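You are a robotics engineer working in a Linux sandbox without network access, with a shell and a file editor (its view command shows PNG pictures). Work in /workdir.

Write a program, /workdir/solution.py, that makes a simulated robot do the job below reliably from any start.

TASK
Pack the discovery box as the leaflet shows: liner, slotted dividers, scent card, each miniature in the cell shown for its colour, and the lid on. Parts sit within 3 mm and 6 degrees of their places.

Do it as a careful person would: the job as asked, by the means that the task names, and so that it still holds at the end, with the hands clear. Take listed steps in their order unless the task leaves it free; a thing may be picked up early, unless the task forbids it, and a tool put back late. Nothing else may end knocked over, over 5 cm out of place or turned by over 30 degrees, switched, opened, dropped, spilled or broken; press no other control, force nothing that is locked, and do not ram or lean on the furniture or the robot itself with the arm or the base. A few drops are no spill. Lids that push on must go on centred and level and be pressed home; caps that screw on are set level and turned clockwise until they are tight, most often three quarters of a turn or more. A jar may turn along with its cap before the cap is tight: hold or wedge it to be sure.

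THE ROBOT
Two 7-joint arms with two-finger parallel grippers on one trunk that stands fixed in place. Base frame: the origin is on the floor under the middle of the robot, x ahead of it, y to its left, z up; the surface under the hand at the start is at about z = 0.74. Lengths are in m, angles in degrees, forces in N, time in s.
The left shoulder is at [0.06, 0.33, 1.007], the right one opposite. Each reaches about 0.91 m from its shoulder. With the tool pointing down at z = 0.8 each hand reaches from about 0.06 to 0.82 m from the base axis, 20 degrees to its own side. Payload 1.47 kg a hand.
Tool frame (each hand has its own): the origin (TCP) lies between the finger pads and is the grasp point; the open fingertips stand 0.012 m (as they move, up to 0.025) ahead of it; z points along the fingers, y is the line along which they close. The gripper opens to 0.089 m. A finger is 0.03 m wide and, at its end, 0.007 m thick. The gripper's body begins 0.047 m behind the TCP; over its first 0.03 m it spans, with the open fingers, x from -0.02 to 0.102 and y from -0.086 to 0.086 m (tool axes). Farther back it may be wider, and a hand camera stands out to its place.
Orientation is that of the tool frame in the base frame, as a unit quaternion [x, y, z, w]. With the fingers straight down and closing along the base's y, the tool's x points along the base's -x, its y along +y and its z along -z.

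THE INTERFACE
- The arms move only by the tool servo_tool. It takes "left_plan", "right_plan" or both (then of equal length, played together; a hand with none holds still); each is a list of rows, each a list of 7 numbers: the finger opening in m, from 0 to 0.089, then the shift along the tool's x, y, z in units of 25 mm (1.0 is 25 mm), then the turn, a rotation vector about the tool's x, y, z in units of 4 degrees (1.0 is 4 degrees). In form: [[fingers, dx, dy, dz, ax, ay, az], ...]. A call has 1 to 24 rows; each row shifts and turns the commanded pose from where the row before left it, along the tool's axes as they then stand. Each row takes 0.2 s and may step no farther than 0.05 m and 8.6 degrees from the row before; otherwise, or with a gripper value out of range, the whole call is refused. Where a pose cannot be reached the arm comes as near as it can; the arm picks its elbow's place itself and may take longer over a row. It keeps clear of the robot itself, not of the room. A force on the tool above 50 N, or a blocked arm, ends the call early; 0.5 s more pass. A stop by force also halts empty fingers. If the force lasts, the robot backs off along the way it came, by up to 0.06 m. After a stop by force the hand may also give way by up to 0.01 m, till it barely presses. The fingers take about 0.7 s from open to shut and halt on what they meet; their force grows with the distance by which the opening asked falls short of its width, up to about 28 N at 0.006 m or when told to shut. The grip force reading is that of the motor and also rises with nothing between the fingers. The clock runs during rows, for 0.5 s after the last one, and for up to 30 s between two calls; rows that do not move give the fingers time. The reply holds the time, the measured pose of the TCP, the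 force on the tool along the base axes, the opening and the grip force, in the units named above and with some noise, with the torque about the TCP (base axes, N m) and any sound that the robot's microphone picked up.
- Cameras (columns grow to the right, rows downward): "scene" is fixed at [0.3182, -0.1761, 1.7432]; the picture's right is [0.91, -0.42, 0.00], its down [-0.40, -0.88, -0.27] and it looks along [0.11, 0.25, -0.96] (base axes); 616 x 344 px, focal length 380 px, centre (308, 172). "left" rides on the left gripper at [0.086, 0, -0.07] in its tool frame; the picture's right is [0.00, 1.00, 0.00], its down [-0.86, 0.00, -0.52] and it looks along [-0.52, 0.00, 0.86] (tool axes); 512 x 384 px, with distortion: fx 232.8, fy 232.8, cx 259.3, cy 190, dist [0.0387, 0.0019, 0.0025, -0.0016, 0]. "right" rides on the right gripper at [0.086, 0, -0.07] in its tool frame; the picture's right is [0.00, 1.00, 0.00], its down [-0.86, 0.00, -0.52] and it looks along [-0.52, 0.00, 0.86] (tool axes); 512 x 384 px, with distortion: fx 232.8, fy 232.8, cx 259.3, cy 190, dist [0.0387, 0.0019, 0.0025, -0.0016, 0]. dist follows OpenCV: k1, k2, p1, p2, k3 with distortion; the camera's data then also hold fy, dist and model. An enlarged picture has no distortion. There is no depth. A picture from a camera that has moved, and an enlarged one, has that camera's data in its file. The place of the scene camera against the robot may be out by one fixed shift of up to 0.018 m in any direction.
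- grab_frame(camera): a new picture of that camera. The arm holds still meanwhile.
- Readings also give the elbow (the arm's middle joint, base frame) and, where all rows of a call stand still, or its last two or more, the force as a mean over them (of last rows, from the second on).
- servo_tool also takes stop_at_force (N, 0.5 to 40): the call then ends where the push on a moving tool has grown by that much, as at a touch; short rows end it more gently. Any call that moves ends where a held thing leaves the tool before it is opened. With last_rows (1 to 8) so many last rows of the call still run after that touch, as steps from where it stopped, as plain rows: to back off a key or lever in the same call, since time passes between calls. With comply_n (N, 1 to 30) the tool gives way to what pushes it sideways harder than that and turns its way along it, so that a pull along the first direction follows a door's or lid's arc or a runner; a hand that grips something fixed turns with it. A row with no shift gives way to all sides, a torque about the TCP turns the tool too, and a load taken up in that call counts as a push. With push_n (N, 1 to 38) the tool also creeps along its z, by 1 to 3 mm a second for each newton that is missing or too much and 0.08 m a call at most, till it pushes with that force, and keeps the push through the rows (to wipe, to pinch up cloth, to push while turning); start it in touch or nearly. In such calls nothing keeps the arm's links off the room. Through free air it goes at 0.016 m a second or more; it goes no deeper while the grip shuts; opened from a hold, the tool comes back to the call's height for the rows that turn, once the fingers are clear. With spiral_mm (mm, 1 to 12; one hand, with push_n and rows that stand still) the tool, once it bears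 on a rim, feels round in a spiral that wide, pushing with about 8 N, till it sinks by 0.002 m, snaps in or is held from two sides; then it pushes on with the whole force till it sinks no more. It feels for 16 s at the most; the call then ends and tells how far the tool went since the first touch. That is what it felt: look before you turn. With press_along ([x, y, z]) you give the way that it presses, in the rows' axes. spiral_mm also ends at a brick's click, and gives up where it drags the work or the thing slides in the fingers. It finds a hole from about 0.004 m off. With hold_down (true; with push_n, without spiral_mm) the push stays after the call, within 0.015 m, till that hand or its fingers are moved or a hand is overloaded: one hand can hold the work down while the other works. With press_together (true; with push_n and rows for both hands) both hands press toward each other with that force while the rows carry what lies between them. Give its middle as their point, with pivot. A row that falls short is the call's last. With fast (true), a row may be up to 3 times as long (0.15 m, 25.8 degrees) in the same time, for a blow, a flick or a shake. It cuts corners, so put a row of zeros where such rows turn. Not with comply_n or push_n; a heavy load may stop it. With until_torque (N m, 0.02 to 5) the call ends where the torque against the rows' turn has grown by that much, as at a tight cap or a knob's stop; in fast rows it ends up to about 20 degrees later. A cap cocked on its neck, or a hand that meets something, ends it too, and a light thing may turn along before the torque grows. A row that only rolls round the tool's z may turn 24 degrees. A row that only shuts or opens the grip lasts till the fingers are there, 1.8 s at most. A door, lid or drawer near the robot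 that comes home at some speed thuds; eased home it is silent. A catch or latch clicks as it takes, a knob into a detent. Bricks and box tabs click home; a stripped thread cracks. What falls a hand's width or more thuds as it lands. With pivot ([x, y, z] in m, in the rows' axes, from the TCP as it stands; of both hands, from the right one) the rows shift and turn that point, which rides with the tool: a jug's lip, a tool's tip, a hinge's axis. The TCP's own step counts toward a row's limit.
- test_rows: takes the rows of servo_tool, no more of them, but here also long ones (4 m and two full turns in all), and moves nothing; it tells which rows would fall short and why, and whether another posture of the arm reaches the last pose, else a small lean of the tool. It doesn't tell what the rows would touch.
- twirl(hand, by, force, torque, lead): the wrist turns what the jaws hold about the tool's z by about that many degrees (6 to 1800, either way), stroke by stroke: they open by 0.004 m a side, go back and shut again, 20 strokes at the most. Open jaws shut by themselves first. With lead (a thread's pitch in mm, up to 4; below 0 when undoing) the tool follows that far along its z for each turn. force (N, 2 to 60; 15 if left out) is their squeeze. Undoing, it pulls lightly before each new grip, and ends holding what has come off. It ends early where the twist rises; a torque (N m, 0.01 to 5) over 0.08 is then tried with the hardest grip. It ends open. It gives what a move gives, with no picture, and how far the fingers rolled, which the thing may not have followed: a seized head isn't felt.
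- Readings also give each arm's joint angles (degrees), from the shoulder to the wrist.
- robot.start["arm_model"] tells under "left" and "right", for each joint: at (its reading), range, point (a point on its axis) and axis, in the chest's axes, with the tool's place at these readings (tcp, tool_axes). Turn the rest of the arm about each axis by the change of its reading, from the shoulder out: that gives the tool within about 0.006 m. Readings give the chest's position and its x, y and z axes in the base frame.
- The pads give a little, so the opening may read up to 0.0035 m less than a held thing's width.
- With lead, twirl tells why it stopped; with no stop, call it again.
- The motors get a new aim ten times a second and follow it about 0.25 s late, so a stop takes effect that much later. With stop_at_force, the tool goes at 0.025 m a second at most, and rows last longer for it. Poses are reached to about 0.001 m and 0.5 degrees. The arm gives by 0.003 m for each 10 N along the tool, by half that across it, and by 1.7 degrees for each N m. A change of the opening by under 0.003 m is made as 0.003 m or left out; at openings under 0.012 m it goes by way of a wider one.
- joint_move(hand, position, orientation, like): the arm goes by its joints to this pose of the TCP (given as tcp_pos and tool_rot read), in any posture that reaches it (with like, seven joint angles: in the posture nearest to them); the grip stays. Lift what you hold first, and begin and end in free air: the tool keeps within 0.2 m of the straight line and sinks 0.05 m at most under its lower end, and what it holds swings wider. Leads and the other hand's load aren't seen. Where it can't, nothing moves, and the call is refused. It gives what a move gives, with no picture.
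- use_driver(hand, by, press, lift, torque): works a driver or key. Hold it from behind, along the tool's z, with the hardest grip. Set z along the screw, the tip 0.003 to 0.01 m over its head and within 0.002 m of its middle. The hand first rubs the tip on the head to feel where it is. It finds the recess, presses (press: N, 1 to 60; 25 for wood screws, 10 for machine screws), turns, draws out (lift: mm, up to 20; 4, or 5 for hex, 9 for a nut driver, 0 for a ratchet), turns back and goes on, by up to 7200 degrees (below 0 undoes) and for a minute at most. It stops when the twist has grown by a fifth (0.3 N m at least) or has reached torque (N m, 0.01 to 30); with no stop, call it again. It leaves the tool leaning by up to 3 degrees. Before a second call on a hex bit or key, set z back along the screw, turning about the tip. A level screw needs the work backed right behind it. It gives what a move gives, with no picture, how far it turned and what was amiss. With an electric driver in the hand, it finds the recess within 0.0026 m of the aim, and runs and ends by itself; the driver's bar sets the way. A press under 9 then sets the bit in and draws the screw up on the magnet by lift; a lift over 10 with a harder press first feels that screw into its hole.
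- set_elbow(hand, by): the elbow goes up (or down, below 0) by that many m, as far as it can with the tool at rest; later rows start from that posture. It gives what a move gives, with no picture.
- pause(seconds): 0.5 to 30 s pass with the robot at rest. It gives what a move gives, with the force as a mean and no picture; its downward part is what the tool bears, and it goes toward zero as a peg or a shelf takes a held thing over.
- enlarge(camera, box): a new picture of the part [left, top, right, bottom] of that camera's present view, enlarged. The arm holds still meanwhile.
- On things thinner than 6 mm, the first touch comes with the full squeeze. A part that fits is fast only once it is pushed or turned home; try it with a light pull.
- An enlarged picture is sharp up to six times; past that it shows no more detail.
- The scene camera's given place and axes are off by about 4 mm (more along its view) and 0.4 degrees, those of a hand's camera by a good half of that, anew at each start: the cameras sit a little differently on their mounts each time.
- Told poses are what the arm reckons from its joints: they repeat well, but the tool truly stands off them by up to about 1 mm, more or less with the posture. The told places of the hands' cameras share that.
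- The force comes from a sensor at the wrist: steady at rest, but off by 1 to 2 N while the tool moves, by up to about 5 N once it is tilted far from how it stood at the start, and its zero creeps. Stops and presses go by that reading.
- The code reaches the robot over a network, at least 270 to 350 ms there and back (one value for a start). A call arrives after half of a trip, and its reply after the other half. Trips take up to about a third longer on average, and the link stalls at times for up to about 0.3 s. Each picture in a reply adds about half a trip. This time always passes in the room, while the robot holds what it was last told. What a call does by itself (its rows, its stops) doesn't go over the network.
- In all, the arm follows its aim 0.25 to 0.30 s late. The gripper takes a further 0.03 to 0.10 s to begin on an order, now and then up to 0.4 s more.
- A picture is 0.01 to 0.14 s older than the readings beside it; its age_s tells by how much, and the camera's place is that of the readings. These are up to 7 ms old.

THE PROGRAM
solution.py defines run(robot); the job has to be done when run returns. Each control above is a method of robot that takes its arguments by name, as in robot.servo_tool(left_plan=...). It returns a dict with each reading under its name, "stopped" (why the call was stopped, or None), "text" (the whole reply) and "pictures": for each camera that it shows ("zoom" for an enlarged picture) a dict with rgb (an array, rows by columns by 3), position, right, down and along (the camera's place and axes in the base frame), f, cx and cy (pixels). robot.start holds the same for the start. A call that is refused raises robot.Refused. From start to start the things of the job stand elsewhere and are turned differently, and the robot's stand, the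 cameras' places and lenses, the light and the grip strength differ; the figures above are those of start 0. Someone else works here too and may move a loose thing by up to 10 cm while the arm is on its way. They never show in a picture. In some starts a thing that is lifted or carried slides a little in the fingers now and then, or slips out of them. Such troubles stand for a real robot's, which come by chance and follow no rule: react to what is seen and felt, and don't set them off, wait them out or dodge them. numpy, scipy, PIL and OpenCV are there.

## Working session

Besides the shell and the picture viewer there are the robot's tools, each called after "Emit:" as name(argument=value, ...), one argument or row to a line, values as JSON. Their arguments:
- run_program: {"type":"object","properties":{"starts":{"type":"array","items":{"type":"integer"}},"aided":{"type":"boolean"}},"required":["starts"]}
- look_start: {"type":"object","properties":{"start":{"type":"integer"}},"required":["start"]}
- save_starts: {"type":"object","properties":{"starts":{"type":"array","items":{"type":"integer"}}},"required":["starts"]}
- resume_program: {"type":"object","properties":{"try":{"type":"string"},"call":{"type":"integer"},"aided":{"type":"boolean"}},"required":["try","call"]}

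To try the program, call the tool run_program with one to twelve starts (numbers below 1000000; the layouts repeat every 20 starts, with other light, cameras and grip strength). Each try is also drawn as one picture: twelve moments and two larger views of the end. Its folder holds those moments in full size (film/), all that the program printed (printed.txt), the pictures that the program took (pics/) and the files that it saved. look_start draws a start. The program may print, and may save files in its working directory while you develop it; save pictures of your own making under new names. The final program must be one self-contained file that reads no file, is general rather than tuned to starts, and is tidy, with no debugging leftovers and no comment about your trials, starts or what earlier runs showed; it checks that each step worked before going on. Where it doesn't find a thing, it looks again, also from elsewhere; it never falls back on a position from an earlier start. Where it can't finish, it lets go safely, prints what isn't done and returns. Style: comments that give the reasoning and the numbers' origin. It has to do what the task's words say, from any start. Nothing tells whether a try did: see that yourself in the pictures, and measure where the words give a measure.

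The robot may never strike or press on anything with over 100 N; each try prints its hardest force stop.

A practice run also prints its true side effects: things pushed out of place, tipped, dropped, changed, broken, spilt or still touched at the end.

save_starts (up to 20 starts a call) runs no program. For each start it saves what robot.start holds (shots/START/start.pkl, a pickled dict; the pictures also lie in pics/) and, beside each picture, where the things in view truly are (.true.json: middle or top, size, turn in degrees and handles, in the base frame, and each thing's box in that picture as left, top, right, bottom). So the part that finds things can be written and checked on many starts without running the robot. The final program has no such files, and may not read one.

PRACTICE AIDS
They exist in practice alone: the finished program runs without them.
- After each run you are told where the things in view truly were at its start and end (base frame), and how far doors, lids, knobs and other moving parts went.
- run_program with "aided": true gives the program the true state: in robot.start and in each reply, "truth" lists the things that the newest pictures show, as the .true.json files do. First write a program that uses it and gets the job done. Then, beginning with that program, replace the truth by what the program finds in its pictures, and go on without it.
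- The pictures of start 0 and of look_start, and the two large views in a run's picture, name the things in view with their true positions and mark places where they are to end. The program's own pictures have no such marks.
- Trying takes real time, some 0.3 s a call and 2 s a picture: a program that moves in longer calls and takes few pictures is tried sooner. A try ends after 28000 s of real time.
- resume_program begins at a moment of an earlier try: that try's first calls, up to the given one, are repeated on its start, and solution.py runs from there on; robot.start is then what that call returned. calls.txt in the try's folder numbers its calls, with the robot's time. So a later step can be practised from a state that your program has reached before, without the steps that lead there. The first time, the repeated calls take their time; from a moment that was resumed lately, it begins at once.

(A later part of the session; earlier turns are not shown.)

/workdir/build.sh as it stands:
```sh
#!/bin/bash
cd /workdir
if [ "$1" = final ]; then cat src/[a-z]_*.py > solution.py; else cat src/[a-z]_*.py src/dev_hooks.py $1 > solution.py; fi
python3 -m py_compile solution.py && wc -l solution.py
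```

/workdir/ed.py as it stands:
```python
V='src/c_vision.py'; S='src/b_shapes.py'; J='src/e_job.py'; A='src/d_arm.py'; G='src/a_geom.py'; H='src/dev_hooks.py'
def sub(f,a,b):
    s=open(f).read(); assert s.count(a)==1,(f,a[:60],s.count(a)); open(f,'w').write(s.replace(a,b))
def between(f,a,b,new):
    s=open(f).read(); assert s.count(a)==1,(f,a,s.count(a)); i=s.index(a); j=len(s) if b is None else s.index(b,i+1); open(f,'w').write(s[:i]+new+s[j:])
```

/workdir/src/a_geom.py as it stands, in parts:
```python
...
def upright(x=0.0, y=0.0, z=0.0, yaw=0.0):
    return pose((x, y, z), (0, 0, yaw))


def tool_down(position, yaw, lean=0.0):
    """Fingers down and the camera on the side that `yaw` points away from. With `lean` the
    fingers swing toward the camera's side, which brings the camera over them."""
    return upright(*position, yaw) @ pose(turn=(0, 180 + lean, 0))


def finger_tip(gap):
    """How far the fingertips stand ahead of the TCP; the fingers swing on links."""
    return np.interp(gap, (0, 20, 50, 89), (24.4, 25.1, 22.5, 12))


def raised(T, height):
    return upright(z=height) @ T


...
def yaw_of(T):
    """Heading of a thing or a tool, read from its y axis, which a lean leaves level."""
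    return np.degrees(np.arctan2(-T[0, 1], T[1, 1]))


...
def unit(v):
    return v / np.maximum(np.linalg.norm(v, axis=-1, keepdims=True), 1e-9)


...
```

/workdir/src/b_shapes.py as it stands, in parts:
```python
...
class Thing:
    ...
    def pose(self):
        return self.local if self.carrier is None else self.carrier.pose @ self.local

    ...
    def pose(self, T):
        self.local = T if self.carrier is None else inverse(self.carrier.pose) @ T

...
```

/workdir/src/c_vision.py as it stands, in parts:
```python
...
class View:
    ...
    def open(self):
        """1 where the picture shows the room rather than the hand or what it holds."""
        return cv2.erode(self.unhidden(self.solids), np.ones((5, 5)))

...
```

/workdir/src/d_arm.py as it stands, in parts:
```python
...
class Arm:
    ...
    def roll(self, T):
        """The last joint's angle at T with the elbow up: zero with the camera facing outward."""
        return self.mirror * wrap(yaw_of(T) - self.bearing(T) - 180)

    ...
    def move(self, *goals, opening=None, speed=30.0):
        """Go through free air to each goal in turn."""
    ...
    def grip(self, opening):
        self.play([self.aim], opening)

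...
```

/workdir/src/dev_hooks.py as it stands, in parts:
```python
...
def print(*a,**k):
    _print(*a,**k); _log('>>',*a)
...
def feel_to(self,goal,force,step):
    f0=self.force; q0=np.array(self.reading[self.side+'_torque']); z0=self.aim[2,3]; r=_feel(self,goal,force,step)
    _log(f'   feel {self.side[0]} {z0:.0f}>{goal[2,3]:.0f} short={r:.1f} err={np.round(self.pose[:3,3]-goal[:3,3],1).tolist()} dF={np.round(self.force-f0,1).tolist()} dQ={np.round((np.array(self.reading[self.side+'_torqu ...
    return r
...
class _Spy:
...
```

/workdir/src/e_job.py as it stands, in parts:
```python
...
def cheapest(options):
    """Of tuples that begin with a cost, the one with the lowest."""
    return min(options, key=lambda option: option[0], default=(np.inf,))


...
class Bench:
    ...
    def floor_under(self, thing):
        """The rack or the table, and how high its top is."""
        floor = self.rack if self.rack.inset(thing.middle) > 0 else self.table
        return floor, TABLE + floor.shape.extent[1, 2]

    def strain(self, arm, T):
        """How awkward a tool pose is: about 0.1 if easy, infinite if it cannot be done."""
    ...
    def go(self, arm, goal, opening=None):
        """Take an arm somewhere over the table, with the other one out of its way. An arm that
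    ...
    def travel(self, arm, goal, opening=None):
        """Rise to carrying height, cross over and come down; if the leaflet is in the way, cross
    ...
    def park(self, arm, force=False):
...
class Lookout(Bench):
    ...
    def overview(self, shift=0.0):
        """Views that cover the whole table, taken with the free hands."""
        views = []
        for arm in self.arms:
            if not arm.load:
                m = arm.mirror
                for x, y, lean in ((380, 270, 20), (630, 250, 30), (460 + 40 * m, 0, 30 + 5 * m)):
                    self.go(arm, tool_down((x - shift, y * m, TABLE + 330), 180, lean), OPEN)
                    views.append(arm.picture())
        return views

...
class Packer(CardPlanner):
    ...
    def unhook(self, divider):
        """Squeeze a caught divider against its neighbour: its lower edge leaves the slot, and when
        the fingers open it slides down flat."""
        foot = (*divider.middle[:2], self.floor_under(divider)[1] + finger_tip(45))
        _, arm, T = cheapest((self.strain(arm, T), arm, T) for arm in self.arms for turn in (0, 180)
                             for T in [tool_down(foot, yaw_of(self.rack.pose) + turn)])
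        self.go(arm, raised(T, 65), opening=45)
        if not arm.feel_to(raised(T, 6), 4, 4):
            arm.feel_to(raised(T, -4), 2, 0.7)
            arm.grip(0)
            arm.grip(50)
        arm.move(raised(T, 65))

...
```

```bash
cd /workdir; cat > expc.py <<'E'

def _tr(a):
    return [t for t in a.robot.grab_frame(camera=a.side)['truth'] if 'divider' in t['name'] or 'card' in t['name']]
def _near(a,p):
    t=min(_tr(a),key=lambda t:np.linalg.norm(1000*np.array(t['centre'])-p)); return 1000*np.array(t['centre']),t['yaw'],t['tilt']
def easy(P,a,pos,yaw,lean=0): return min((tool_down(pos,yaw+k,lean) for k in (0,180)),key=lambda T:abs(a.roll(T)))
def run(robot):
    P=Packer(_Spy(robot)); a=P.left; P.park(P.right)
    a.move(tool_down((380,250,1050),180,20))
    ts=_tr(a); card=[1000*np.array(t['centre']) for t in ts if 'card' in t['name']][0]
    ds=sorted([t for t in ts if 'divider' in t['name']],key=lambda t:-np.linalg.norm(1000*np.array(t['centre'])-card))
    ps=[1000*np.array(t['centre']) for t in ds]; n=unit((ps[3]-ps[0])*(1,1,0)); d=np.cross(n,Z); yaw=np.degrees(np.arctan2(d[1],d[0]))
    for k in WHICH:
        p=ps[k]; T=easy(P,a,p+(18-11+24.4)*Z,yaw)
        P.travel(a,raised(T,50),opening=12); a.feel_to(T,4,3); a.grip(0); a.move(raised(T,9.5))
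        foot=np.array([*p[:2],761.5]); R=pose(foot,24*np.cross(Z,n))@pose(-foot)
        a.move(R@a.aim); a.grip(8); a.move(pose(50*(R[:3,:3]@Z))@a.aim); a.move(raised(T,120))
        q=p+14*n
        for i in range(4):
            q,y,tilt=_near(a,q); print(k,i,'n %.0f d %.0f z %.0f'%((q-p)@n,(q-p)@d,q[2]),round(y-yaw),tilt)
            if not 50<tilt<70 or i==3: break
            free(P,a,q,n,d,yaw,i)
            a.move(raised(T,120))
    print('card',(_near(a,card)[0]-card).round())
    P.park(a)
E
cat > v1.py <<'E'
WHICH=(0,2)
def free(P,a,q,n,d,yaw,i):
    foot=q+38*d*(-1)**i; foot[2]=762+finger_tip(45)
    T=easy(P,a,foot,yaw); a.move(raised(T,65),opening=45)
    if not a.feel_to(raised(T,6),4,4):
        a.feel_to(raised(T,-4),2,0.7); a.grip(0); print('   gap',a.gap,round(a.pose[2,3]-T[2,3],1),a.force); a.grip(50)
    a.move(raised(T,65))
E
cat expc.py v1.py > expq.py; ./build.sh expq.py
```

```text
2702 solution.py
```

Emit:
run_program(
  starts=[1002,1005,1008],
  aided=true,
)

```text
start 1002: the program ran to its end; ended at 64 s after 26 calls; force stops 0; side effects: none; picture: runs/059_start1002/film.png
truly, at the start (base frame, m): discovery box middle [0.672, 0.069, 0.757], turned -47.0 degrees; grooved liner middle [0.681, 0.295, 0.76], turned 178.0 degrees; black divider middle [0.387, 0.3, 0.77], turned -94.0 degrees; yellow divider middle [0.447, 0.297, 0.77], turned -94.0 degrees; black divider middle [0.417, 0.299, 0.77], turned -94.0 degrees; yellow divider middle [0.477, 0.295, 0.77], turned -94.0 degrees; scent card middle [0.507, 0.293, 0.773], turned -94.0 degrees; red miniature middle [0.881, -0.165, 0.768], turned -71.0 degrees; orange miniature middle [0.403, -0.234, 0.768], turned -30.0 degrees; yellow miniature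 middle [0.462, -0.003, 0.768], turned -49.0 degrees; green miniature middle [0.678, -0.338, 0.768], turned 115.0 degrees; teal miniature middle [0.456, -0.142, 0.768], turned -1.0 degrees; blue miniature middle [0.576, -0.358, 0.768], turned 50.0 degrees; purple miniature middle [0.648, -0.136, 0.768], turned -104.0 degrees; pink miniature middle [0.403, -0.122, 0.768], turned -165.0 degrees; white miniature middle [0.563, -0.265, 0.768], turned -18.0 degrees
truly, at the end (base frame, m): discovery box middle [0.672, 0.069, 0.757], turned -47.0 degrees; grooved liner middle [0.681, 0.295, 0.76], turned 178.0 degrees; black divider middle [0.394, 0.3, 0.776], turned -93.0 degrees; yellow divider middle [0.452, 0.296, 0.776], turned -93.0 degrees; black divider middle [0.418, 0.298, 0.77], turned -93.0 degrees; yellow divider middle [0.478, 0.295, 0.77], turned -93.0 degrees; scent card middle [0.507, 0.294, 0.773], turned -93.0 degrees; red miniature middle [0.881, -0.165, 0.768], turned -71.0 degrees; orange miniature middle [0.403, -0.234, 0.768], turned -30.0 degrees; yellow miniature middle [0.462, -0.003, 0.768], turned -49.0 degrees; green miniature middle [0.678, -0.338, 0.768], turned 115.0 degrees; teal miniature middle [0.456, -0.142, 0.768], turned -1.0 degrees; blue miniature middle [0.576, -0.358, 0.768], turned 50.0 degrees; purple miniature middle [0.648, -0.136, 0.768], turned -104.0 degrees; pink miniature middle [0.403, -0.122, 0.768], turned -165.0 degrees; white miniature middle [0.563, -0.265, 0.768], turned -18.0 degrees
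0 0 n 9 d -0 z 776 0 22
2 0 n 5 d 1 z 776 0 17
card [0. 1. 0.]

start 1005: the program ran to its end; ended at 62 s after 26 calls; force stops 0; side effects: none; picture: runs/059_start1005/film.png
truly, at the start (base frame, m): discovery box middle [0.58, 0.019, 0.757], turned 0.0 degrees; grooved liner middle [0.629, 0.227, 0.761], turned 48.0 degrees; black divider middle [0.364, 0.312, 0.77], turned -99.0 degrees; yellow divider middle [0.424, 0.302, 0.77], turned -99.0 degrees; black divider middle [0.394, 0.307, 0.77], turned -99.0 degrees; yellow divider middle [0.453, 0.298, 0.77], turned -99.0 degrees; scent card middle [0.483, 0.293, 0.773], turned -99.0 degrees; red miniature middle [0.643, -0.112, 0.768], turned 61.0 degrees; orange miniature middle [0.575, -0.302, 0.768], turned 151.0 degrees; yellow miniature middle [0.374, 0.0, 0.768], turned 83.0 degrees; green miniature middle [0.708, 0.087, 0.768], turned -135.0 degrees; teal miniature middle [0.509, -0.202, 0.768], turned 170.0 degrees; blue miniature middle [0.567, -0.359, 0.768], turned 44.0 degrees; purple miniature middle [0.503, 0.146, 0.77], turned -46.0 degrees; pink miniature middle [0.388, -0.062, 0.768], turned 5.0 degrees; white miniature middle [0.484, -0.03, 0.77], turned 8.0 degrees
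truly, at the end (base frame, m): discovery box middle [0.58, 0.019, 0.757], turned 0.0 degrees; grooved liner middle [0.629, 0.227, 0.761], turned 48.0 degrees; black divider middle [0.368, 0.311, 0.776], turned -99.0 degrees; yellow divider middle [0.429, 0.301, 0.776], turned -99.0 degrees; black divider middle [0.394, 0.306, 0.77], turned -99.0 degrees; yellow divider middle [0.454, 0.297, 0.77], turned -99.0 degrees; scent card middle [0.483, 0.292, 0.773], turned -99.0 degrees; red miniature middle [0.643, -0.112, 0.768], turned 61.0 degrees; orange miniature middle [0.575, -0.302, 0.768], turned 151.0 degrees; yellow miniature middle [0.374, 0.0, 0.768], turned 83.0 degrees; green miniature middle [0.708, 0.087, 0.768], turned -135.0 degrees; teal miniature middle [0.509, -0.202, 0.768], turned 170.0 degrees; blue miniature middle [0.567, -0.359, 0.768], turned 44.0 degrees; purple miniature middle [0.503, 0.146, 0.77], turned -46.0 degrees; pink miniature middle [0.388, -0.062, 0.768], turned 5.0 degrees; white miniature middle [0.484, -0.03, 0.77], turned 8.0 degrees
0 0 n 5 d 1 z 776 0 14
2 0 n 5 d 0 z 776 0 19
card [ 0. -1.  0.]

start 1008: the program ran to its end; ended at 64 s after 26 calls; force stops 0; side effects: none; picture: runs/059_start1008/film.png
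truly, at the start (base frame, m): discovery box middle [0.609, 0.033, 0.757], turned 144.0 degrees; grooved liner middle [0.59, 0.209, 0.76], turned 151.0 degrees; black divider middle [0.336, 0.203, 0.77], turned -93.0 degrees; yellow divider middle [0.396, 0.2, 0.77], turned -93.0 degrees; black divider middle [0.366, 0.202, 0.77], turned -93.0 degrees; yellow divider middle [0.426, 0.198, 0.77], turned -93.0 degrees; scent card middle [0.456, 0.197, 0.773], turned -93.0 degrees; red miniature middle [0.599, -0.225, 0.768], turned 83.0 degrees; orange miniature middle [0.613, -0.145, 0.77], turned 7.0 degrees; yellow miniature middle [0.382, -0.171, 0.768], turned 147.0 degrees; green miniature middle [0.342, -0.007, 0.768], turned 33.0 degrees; teal miniature middle [0.646, -0.333, 0.768], turned 27.0 degrees; blue miniature middle [0.522, -0.182, 0.768], turned 41.0 degrees; purple miniature middle [0.488, 0.036, 0.77], turned 26.0 degrees; pink miniature middle [0.467, -0.075, 0.77], turned 120.0 degrees; white miniature middle [0.568, -0.345, 0.768], turned -71.0 degrees
truly, at the end (base frame, m): discovery box middle [0.609, 0.033, 0.757], turned 144.0 degrees; grooved liner middle [0.59, 0.209, 0.76], turned 151.0 degrees; black divider middle [0.351, 0.203, 0.77], turned -93.0 degrees; yellow divider middle [0.403, 0.199, 0.776], turned -93.0 degrees; black divider middle [0.367, 0.202, 0.77], turned -93.0 degrees; yellow divider middle [0.427, 0.198, 0.77], turned -93.0 degrees; scent card middle [0.456, 0.196, 0.773], turned -94.0 degrees; red miniature middle [0.599, -0.225, 0.768], turned 83.0 degrees; orange miniature middle [0.613, -0.145, 0.77], turned 7.0 degrees; yellow miniature middle [0.382, -0.171, 0.768], turned 147.0 degrees; green miniature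 middle [0.342, -0.007, 0.768], turned 33.0 degrees; teal miniature middle [0.646, -0.333, 0.768], turned 27.0 degrees; blue miniature middle [0.522, -0.182, 0.768], turned 41.0 degrees; purple miniature middle [0.488, 0.036, 0.77], turned 26.0 degrees; pink miniature middle [0.467, -0.075, 0.77], turned 120.0 degrees; white miniature middle [0.568, -0.345, 0.768], turned -71.0 degrees
0 0 n 9 d -0 z 776 0 26
2 0 n 7 d 1 z 776 0 24
card [ 0. -1.  0.]
```

```bash
cd /workdir; sed -i 's/a.move(raised(T,9.5))/a.move(raised(T,12.3))/; s/761.5\]/764]/; s/a.grip(8); a.move(pose/a.grip(10); a.move(pose/' expc.py; cat expc.py v1.py > expq.py; ./build.sh expq.py
```

```text
2702 solution.py
```

Emit:
run_program(
  starts=[1002,1005],
  aided=true,
)

```text
start 1002: the program ran to its end; ended at 64 s after 26 calls; force stops 0; side effects: none; picture: runs/060_start1002/film.png
truly, at the start (base frame, m): discovery box middle [0.672, 0.069, 0.757], turned -47.0 degrees; grooved liner middle [0.681, 0.295, 0.76], turned 178.0 degrees; black divider middle [0.387, 0.3, 0.77], turned -94.0 degrees; yellow divider middle [0.447, 0.297, 0.77], turned -94.0 degrees; black divider middle [0.417, 0.299, 0.77], turned -94.0 degrees; yellow divider middle [0.477, 0.295, 0.77], turned -94.0 degrees; scent card middle [0.507, 0.293, 0.773], turned -94.0 degrees; red miniature middle [0.881, -0.165, 0.768], turned -71.0 degrees; orange miniature middle [0.403, -0.234, 0.768], turned -30.0 degrees; yellow miniature middle [0.462, -0.003, 0.768], turned -49.0 degrees; green miniature middle [0.678, -0.338, 0.768], turned 115.0 degrees; teal miniature middle [0.456, -0.142, 0.768], turned -1.0 degrees; blue miniature middle [0.576, -0.358, 0.768], turned 50.0 degrees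; purple miniature middle [0.648, -0.136, 0.768], turned -104.0 degrees; pink miniature middle [0.403, -0.122, 0.768], turned -165.0 degrees; white miniature middle [0.563, -0.265, 0.768], turned -18.0 degrees
truly, at the end (base frame, m): discovery box middle [0.672, 0.069, 0.757], turned -47.0 degrees; grooved liner middle [0.681, 0.295, 0.76], turned 178.0 degrees; black divider middle [0.386, 0.301, 0.77], turned -94.0 degrees; yellow divider middle [0.452, 0.296, 0.776], turned -94.0 degrees; black divider middle [0.416, 0.299, 0.77], turned -94.0 degrees; yellow divider middle [0.477, 0.295, 0.77], turned -94.0 degrees; scent card middle [0.506, 0.293, 0.773], turned -94.0 degrees; red miniature middle [0.881, -0.165, 0.768], turned -71.0 degrees; orange miniature middle [0.403, -0.234, 0.768], turned -30.0 degrees; yellow miniature middle [0.462, -0.003, 0.768], turned -49.0 degrees; green miniature middle [0.678, -0.338, 0.768], turned 115.0 degrees; teal miniature middle [0.456, -0.142, 0.768], turned -1.0 degrees; blue miniature middle [0.576, -0.358, 0.768], turned 50.0 degrees; purple miniature middle [0.648, -0.136, 0.768], turned -104.0 degrees; pink miniature middle [0.403, -0.122, 0.768], turned -165.0 degrees; white miniature middle [0.563, -0.265, 0.768], turned -18.0 degrees
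0 0 n 1 d -0 z 770 0 0
2 0 n 5 d 1 z 776 -1 20
card [-1.  0.  0.]

start 1005: the program ran to its end; ended at 62 s after 26 calls; force stops 0; side effects: none; picture: runs/060_start1005/film.png
truly, at the start (base frame, m): discovery box middle [0.58, 0.019, 0.757], turned 0.0 degrees; grooved liner middle [0.629, 0.227, 0.761], turned 48.0 degrees; black divider middle [0.364, 0.312, 0.77], turned -99.0 degrees; yellow divider middle [0.424, 0.302, 0.77], turned -99.0 degrees; black divider middle [0.394, 0.307, 0.77], turned -99.0 degrees; yellow divider middle [0.453, 0.298, 0.77], turned -99.0 degrees; scent card middle [0.483, 0.293, 0.773], turned -99.0 degrees; red miniature middle [0.643, -0.112, 0.768], turned 61.0 degrees; orange miniature middle [0.575, -0.302, 0.768], turned 151.0 degrees; yellow miniature middle [0.374, 0.0, 0.768], turned 83.0 degrees; green miniature middle [0.708, 0.087, 0.768], turned -135.0 degrees; teal miniature middle [0.509, -0.202, 0.768], turned 170.0 degrees; blue miniature middle [0.567, -0.359, 0.768], turned 44.0 degrees; purple miniature middle [0.503, 0.146, 0.77], turned -46.0 degrees; pink miniature middle [0.388, -0.062, 0.768], turned 5.0 degrees; white miniature middle [0.484, -0.03, 0.77], turned 8.0 degrees
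truly, at the end (base frame, m): discovery box middle [0.58, 0.019, 0.757], turned 0.0 degrees; grooved liner middle [0.629, 0.227, 0.761], turned 48.0 degrees; black divider middle [0.369, 0.311, 0.776], turned -99.0 degrees; yellow divider middle [0.432, 0.301, 0.776], turned -99.0 degrees; black divider middle [0.393, 0.307, 0.77], turned -99.0 degrees; yellow divider middle [0.454, 0.298, 0.77], turned -99.0 degrees; scent card middle [0.483, 0.293, 0.773], turned -99.0 degrees; red miniature middle [0.643, -0.112, 0.768], turned 61.0 degrees; orange miniature middle [0.575, -0.302, 0.768], turned 151.0 degrees; yellow miniature middle [0.374, 0.0, 0.768], turned 83.0 degrees; green miniature middle [0.708, 0.087, 0.768], turned -135.0 degrees; teal miniature middle [0.509, -0.202, 0.768], turned 170.0 degrees; blue miniature middle [0.567, -0.359, 0.768], turned 44.0 degrees; purple miniature middle [0.503, 0.146, 0.77], turned -46.0 degrees; pink miniature middle [0.388, -0.062, 0.768], turned 5.0 degrees; white miniature middle [0.484, -0.03, 0.77], turned 8.0 degrees
0 0 n 5 d 0 z 776 0 17
2 0 n 8 d -0 z 776 0 29
card [0. 0. 0.]
```

```bash
cd /workdir; python3 - <<'E'
s=open('expc.py').read()
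s=s.replace("a.move(raised(T,120))\n        q=p+14*n","S=T.copy(); S[2,3]=790+24.4; a.move(pose(-14*n+30*Z)@S,pose(-14*n)@S,opening=0); a.feel_to(pose(20*n)@S,8,3); a.move(raised(T,120))\n        q=p+14*n")
s=s.replace("12.3","10.5").replace("764]","762.5]")
open('expc.py','w').write(s)
E
cat expc.py v1.py > expq.py; ./build.sh expq.py
```

```text
2702 solution.py
```

Emit:
run_program(
  starts=[1002,1005],
  aided=true,
)

```text
start 1002: the program ran to its end; ended at 117 s after 46 calls; force stops 0; side effects: none; picture: runs/061_start1002/film.png
truly, at the start (base frame, m): discovery box middle [0.672, 0.069, 0.757], turned -47.0 degrees; grooved liner middle [0.681, 0.295, 0.76], turned 178.0 degrees; black divider middle [0.387, 0.3, 0.77], turned -94.0 degrees; yellow divider middle [0.447, 0.297, 0.77], turned -94.0 degrees; black divider middle [0.417, 0.299, 0.77], turned -94.0 degrees; yellow divider middle [0.477, 0.295, 0.77], turned -94.0 degrees; scent card middle [0.507, 0.293, 0.773], turned -94.0 degrees; red miniature middle [0.881, -0.165, 0.768], turned -71.0 degrees; orange miniature middle [0.403, -0.234, 0.768], turned -30.0 degrees; yellow miniature middle [0.462, -0.003, 0.768], turned -49.0 degrees; green miniature middle [0.678, -0.338, 0.768], turned 115.0 degrees; teal miniature middle [0.456, -0.142, 0.768], turned -1.0 degrees; blue miniature middle [0.576, -0.358, 0.768], turned 50.0 degrees; purple miniature middle [0.648, -0.136, 0.768], turned -104.0 degrees; pink miniature middle [0.403, -0.122, 0.768], turned -165.0 degrees; white miniature middle [0.563, -0.265, 0.768], turned -18.0 degrees
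truly, at the end (base frame, m): discovery box middle [0.672, 0.069, 0.757], turned -47.0 degrees; grooved liner middle [0.681, 0.295, 0.76], turned 178.0 degrees; black divider middle [0.385, 0.299, 0.763], turned -92.0 degrees; yellow divider middle [0.452, 0.294, 0.763], turned -91.0 degrees; black divider middle [0.412, 0.295, 0.77], turned -92.0 degrees; yellow divider middle [0.472, 0.292, 0.77], turned -92.0 degrees; scent card middle [0.503, 0.291, 0.773], turned -92.0 degrees; red miniature middle [0.881, -0.165, 0.768], turned -71.0 degrees; orange miniature middle [0.403, -0.234, 0.768], turned -30.0 degrees; yellow miniature middle [0.462, -0.003, 0.768], turned -49.0 degrees; green miniature middle [0.678, -0.338, 0.768], turned 115.0 degrees; teal miniature middle [0.456, -0.142, 0.768], turned -1.0 degrees; blue miniature middle [0.576, -0.358, 0.768], turned 50.0 degrees; purple miniature middle [0.648, -0.136, 0.768], turned -104.0 degrees; pink miniature middle [0.403, -0.122, 0.768], turned -165.0 degrees; white miniature middle [0.563, -0.265, 0.768], turned -18.0 degrees
0 0 n 17 d -1 z 770 0 61
   gap 4.0 5.1 [0.8 0.7 8.6]
0 1 n 27 d 2 z 770 2 3
2 0 n 14 d 1 z 770 0 61
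   gap 26.8 4.3 [0.5 0.7 8.2]
2 1 n 25 d 4 z 770 1 0
card [-4. -2.  0.]

start 1005: the program ran to its end; ended at 108 s after 40 calls; force stops 0; side effects: none; picture: runs/061_start1005/film.png
truly, at the start (base frame, m): discovery box middle [0.58, 0.019, 0.757], turned 0.0 degrees; grooved liner middle [0.629, 0.227, 0.761], turned 48.0 degrees; black divider middle [0.364, 0.312, 0.77], turned -99.0 degrees; yellow divider middle [0.424, 0.302, 0.77], turned -99.0 degrees; black divider middle [0.394, 0.307, 0.77], turned -99.0 degrees; yellow divider middle [0.453, 0.298, 0.77], turned -99.0 degrees; scent card middle [0.483, 0.293, 0.773], turned -99.0 degrees; red miniature middle [0.643, -0.112, 0.768], turned 61.0 degrees; orange miniature middle [0.575, -0.302, 0.768], turned 151.0 degrees; yellow miniature middle [0.374, 0.0, 0.768], turned 83.0 degrees; green miniature middle [0.708, 0.087, 0.768], turned -135.0 degrees; teal miniature middle [0.509, -0.202, 0.768], turned 170.0 degrees; blue miniature middle [0.567, -0.359, 0.768], turned 44.0 degrees; purple miniature middle [0.503, 0.146, 0.77], turned -46.0 degrees; pink miniature middle [0.388, -0.062, 0.768], turned 5.0 degrees; white miniature middle [0.484, -0.03, 0.77], turned 8.0 degrees
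truly, at the end (base frame, m): discovery box middle [0.58, 0.019, 0.757], turned 0.0 degrees; grooved liner middle [0.629, 0.227, 0.761], turned 48.0 degrees; black divider middle [0.359, 0.312, 0.77], turned -98.0 degrees; yellow divider middle [0.426, 0.301, 0.763], turned -96.0 degrees; black divider middle [0.389, 0.308, 0.77], turned -98.0 degrees; yellow divider middle [0.448, 0.298, 0.77], turned -98.0 degrees; scent card middle [0.478, 0.294, 0.773], turned -98.0 degrees; red miniature middle [0.643, -0.112, 0.768], turned 61.0 degrees; orange miniature middle [0.575, -0.302, 0.768], turned 151.0 degrees; yellow miniature middle [0.374, 0.0, 0.768], turned 83.0 degrees; green miniature middle [0.708, 0.087, 0.768], turned -135.0 degrees; teal miniature middle [0.509, -0.202, 0.768], turned 170.0 degrees; blue miniature middle [0.567, -0.359, 0.768], turned 44.0 degrees; purple miniature middle [0.503, 0.146, 0.77], turned -46.0 degrees; pink miniature middle [0.388, -0.062, 0.768], turned 5.0 degrees; white miniature middle [0.484, -0.03, 0.77], turned 8.0 degrees
0 0 n 3 d 1 z 770 0 0
2 0 n 15 d -0 z 770 0 61
   gap 26.5 4.5 [0.6 0.7 7.5]
2 1 n 24 d 0 z 770 1 0
card [-5.  1.  0.]
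```

```bash
cd /workdir; sed -i 's/WHICH=(0,2)/WHICH=(1,3)/' v1.py; sed -i 's/q,y,tilt=_near(a,q);/q,y,tilt=_near(a,p+8*n);/' expc.py; cat expc.py v1.py > expq.py; ./build.sh expq.py
```

```text
2702 solution.py
```

Emit:
run_program(
  starts=[1002,1005,1008],
  aided=true,
)

```text
start 1002: the program ran to its end; ended at 96 s after 38 calls; force stops 0; side effects: none; picture: runs/062_start1002/film.png
truly, at the start (base frame, m): discovery box middle [0.672, 0.069, 0.757], turned -47.0 degrees; grooved liner middle [0.681, 0.295, 0.76], turned 178.0 degrees; black divider middle [0.387, 0.3, 0.77], turned -94.0 degrees; yellow divider middle [0.447, 0.297, 0.77], turned -94.0 degrees; black divider middle [0.417, 0.299, 0.77], turned -94.0 degrees; yellow divider middle [0.477, 0.295, 0.77], turned -94.0 degrees; scent card middle [0.507, 0.293, 0.773], turned -94.0 degrees; red miniature middle [0.881, -0.165, 0.768], turned -71.0 degrees; orange miniature middle [0.403, -0.234, 0.768], turned -30.0 degrees; yellow miniature middle [0.462, -0.003, 0.768], turned -49.0 degrees; green miniature middle [0.678, -0.338, 0.768], turned 115.0 degrees; teal miniature middle [0.456, -0.142, 0.768], turned -1.0 degrees; blue miniature middle [0.576, -0.358, 0.768], turned 50.0 degrees; purple miniature middle [0.648, -0.136, 0.768], turned -104.0 degrees; pink miniature middle [0.403, -0.122, 0.768], turned -165.0 degrees; white miniature middle [0.563, -0.265, 0.768], turned -18.0 degrees
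truly, at the end (base frame, m): discovery box middle [0.672, 0.069, 0.757], turned -47.0 degrees; grooved liner middle [0.681, 0.295, 0.76], turned 178.0 degrees; black divider middle [0.397, 0.3, 0.77], turned -93.0 degrees; yellow divider middle [0.456, 0.294, 0.77], turned -93.0 degrees; black divider middle [0.436, 0.297, 0.763], turned -93.0 degrees; yellow divider middle [0.494, 0.294, 0.776], turned -93.0 degrees; scent card middle [0.517, 0.291, 0.773], turned -93.0 degrees; red miniature middle [0.881, -0.165, 0.768], turned -71.0 degrees; orange miniature middle [0.403, -0.234, 0.768], turned -30.0 degrees; yellow miniature middle [0.462, -0.003, 0.768], turned -49.0 degrees; green miniature middle [0.678, -0.338, 0.768], turned 115.0 degrees; teal miniature middle [0.456, -0.142, 0.768], turned -1.0 degrees; blue miniature middle [0.576, -0.358, 0.768], turned 50.0 degrees; purple miniature middle [0.648, -0.136, 0.768], turned -104.0 degrees; pink miniature middle [0.403, -0.122, 0.768], turned -165.0 degrees; white miniature middle [0.563, -0.265, 0.768], turned -18.0 degrees
1 0 n 16 d 0 z 770 0 61
   gap 4.0 7.8 [ 1.9  0.5 11.4]
1 1 n 9 d 2 z 763 2 90
3 0 n 17 d 0 z 776 0 24
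card [10. -2.  0.]

start 1005: the program ran to its end; ended at 107 s after 40 calls; force stops 0; side effects: none; picture: runs/062_start1005/film.png
truly, at the start (base frame, m): discovery box middle [0.58, 0.019, 0.757], turned 0.0 degrees; grooved liner middle [0.629, 0.227, 0.761], turned 48.0 degrees; black divider middle [0.364, 0.312, 0.77], turned -99.0 degrees; yellow divider middle [0.424, 0.302, 0.77], turned -99.0 degrees; black divider middle [0.394, 0.307, 0.77], turned -99.0 degrees; yellow divider middle [0.453, 0.298, 0.77], turned -99.0 degrees; scent card middle [0.483, 0.293, 0.773], turned -99.0 degrees; red miniature middle [0.643, -0.112, 0.768], turned 61.0 degrees; orange miniature middle [0.575, -0.302, 0.768], turned 151.0 degrees; yellow miniature middle [0.374, 0.0, 0.768], turned 83.0 degrees; green miniature middle [0.708, 0.087, 0.768], turned -135.0 degrees; teal miniature middle [0.509, -0.202, 0.768], turned 170.0 degrees; blue miniature middle [0.567, -0.359, 0.768], turned 44.0 degrees; purple miniature middle [0.503, 0.146, 0.77], turned -46.0 degrees; pink miniature middle [0.388, -0.062, 0.768], turned 5.0 degrees; white miniature middle [0.484, -0.03, 0.77], turned 8.0 degrees
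truly, at the end (base frame, m): discovery box middle [0.58, 0.019, 0.757], turned 0.0 degrees; grooved liner middle [0.629, 0.227, 0.761], turned 48.0 degrees; black divider middle [0.374, 0.314, 0.77], turned -99.0 degrees; yellow divider middle [0.433, 0.301, 0.77], turned -99.0 degrees; black divider middle [0.412, 0.306, 0.763], turned -100.0 degrees; yellow divider middle [0.471, 0.297, 0.776], turned -99.0 degrees; scent card middle [0.493, 0.291, 0.773], turned -99.0 degrees; red miniature middle [0.643, -0.112, 0.768], turned 61.0 degrees; orange miniature middle [0.575, -0.302, 0.768], turned 151.0 degrees; yellow miniature middle [0.374, 0.0, 0.768], turned 83.0 degrees; green miniature middle [0.708, 0.087, 0.768], turned -135.0 degrees; teal miniature middle [0.509, -0.202, 0.768], turned 170.0 degrees; blue miniature middle [0.567, -0.359, 0.768], turned 44.0 degrees; purple miniature middle [0.503, 0.146, 0.77], turned -46.0 degrees; pink miniature middle [0.388, -0.062, 0.768], turned 5.0 degrees; white miniature middle [0.484, -0.03, 0.77], turned 8.0 degrees
1 0 n 16 d -1 z 770 0 61
   gap 25.6 5.7 [0.  0.4 9.5]
1 1 n 8 d 1 z 763 3 90
3 0 n 18 d -2 z 776 0 30
card [10. -2.  0.]

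start 1008: the program ran to its end; ended at 76 s after 30 calls; force stops 0; side effects: none; picture: runs/062_start1008/film.png
truly, at the start (base frame, m): discovery box middle [0.609, 0.033, 0.757], turned 144.0 degrees; grooved liner middle [0.59, 0.209, 0.76], turned 151.0 degrees; black divider middle [0.336, 0.203, 0.77], turned -93.0 degrees; yellow divider middle [0.396, 0.2, 0.77], turned -93.0 degrees; black divider middle [0.366, 0.202, 0.77], turned -93.0 degrees; yellow divider middle [0.426, 0.198, 0.77], turned -93.0 degrees; scent card middle [0.456, 0.197, 0.773], turned -93.0 degrees; red miniature middle [0.599, -0.225, 0.768], turned 83.0 degrees; orange miniature middle [0.613, -0.145, 0.77], turned 7.0 degrees; yellow miniature middle [0.382, -0.171, 0.768], turned 147.0 degrees; green miniature middle [0.342, -0.007, 0.768], turned 33.0 degrees; teal miniature middle [0.646, -0.333, 0.768], turned 27.0 degrees; blue miniature middle [0.522, -0.182, 0.768], turned 41.0 degrees; purple miniature middle [0.488, 0.036, 0.77], turned 26.0 degrees; pink miniature middle [0.467, -0.075, 0.77], turned 120.0 degrees; white miniature middle [0.568, -0.345, 0.768], turned -71.0 degrees
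truly, at the end (base frame, m): discovery box middle [0.609, 0.033, 0.757], turned 144.0 degrees; grooved liner middle [0.59, 0.209, 0.76], turned 151.0 degrees; black divider middle [0.343, 0.202, 0.77], turned -93.0 degrees; yellow divider middle [0.404, 0.199, 0.77], turned -93.0 degrees; black divider middle [0.373, 0.201, 0.77], turned -93.0 degrees; yellow divider middle [0.433, 0.198, 0.77], turned -93.0 degrees; scent card middle [0.463, 0.196, 0.773], turned -93.0 degrees; red miniature middle [0.599, -0.225, 0.768], turned 83.0 degrees; orange miniature middle [0.613, -0.145, 0.77], turned 7.0 degrees; yellow miniature middle [0.382, -0.171, 0.768], turned 147.0 degrees; green miniature middle [0.342, -0.007, 0.768], turned 33.0 degrees; teal miniature middle [0.646, -0.333, 0.768], turned 27.0 degrees; blue miniature middle [0.522, -0.182, 0.768], turned 41.0 degrees; purple miniature middle [0.488, 0.036, 0.77], turned 26.0 degrees; pink miniature middle [0.467, -0.075, 0.77], turned 120.0 degrees; white miniature middle [0.568, -0.345, 0.768], turned -71.0 degrees
1 0 n 2 d -0 z 770 0 4
3 0 n 7 d -0 z 770 0 0
card [ 7. -1.  0.]
```

```bash
cd /workdir; cat > p3.py <<'E'
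from ed import *
between(J,'''        """Squeeze a caught divider''','''        self.go(arm, raised(T, 65), opening=45)''','''        """Squeeze one end of a caught divider against its neighbour. That lifts its lower edge askew
        out of the slot, and when the fingers open it slides down flat."""
        middle = upright(*divider.middle[:2], self.floor_under(divider)[1], yaw_of(self.rack.pose))
        _, arm, T = cheapest((self.strain(arm, T), arm, T) for arm in self.arms for yaw in (0, 180)
                             for T in (middle @ tool_down((x, 0, finger_tip(45)), yaw) for x in (-38, 38)))
''')
sub(J,'''                for arm in self.arms:
                    if arm.load and arm.load not in self.plates:
''','''                for arm in self.arms:
                    # A plate is hard to pick up again, but an arm only unwinds with an empty hand.
                    if arm.load and (arm.load not in self.plates or arm.twist > 150):
''')
E
python3 p3.py; ./build.sh; awk 'length>110' src/[a-z]_*.py; cp -r src old/src_063
```

```text
2671 solution.py
```

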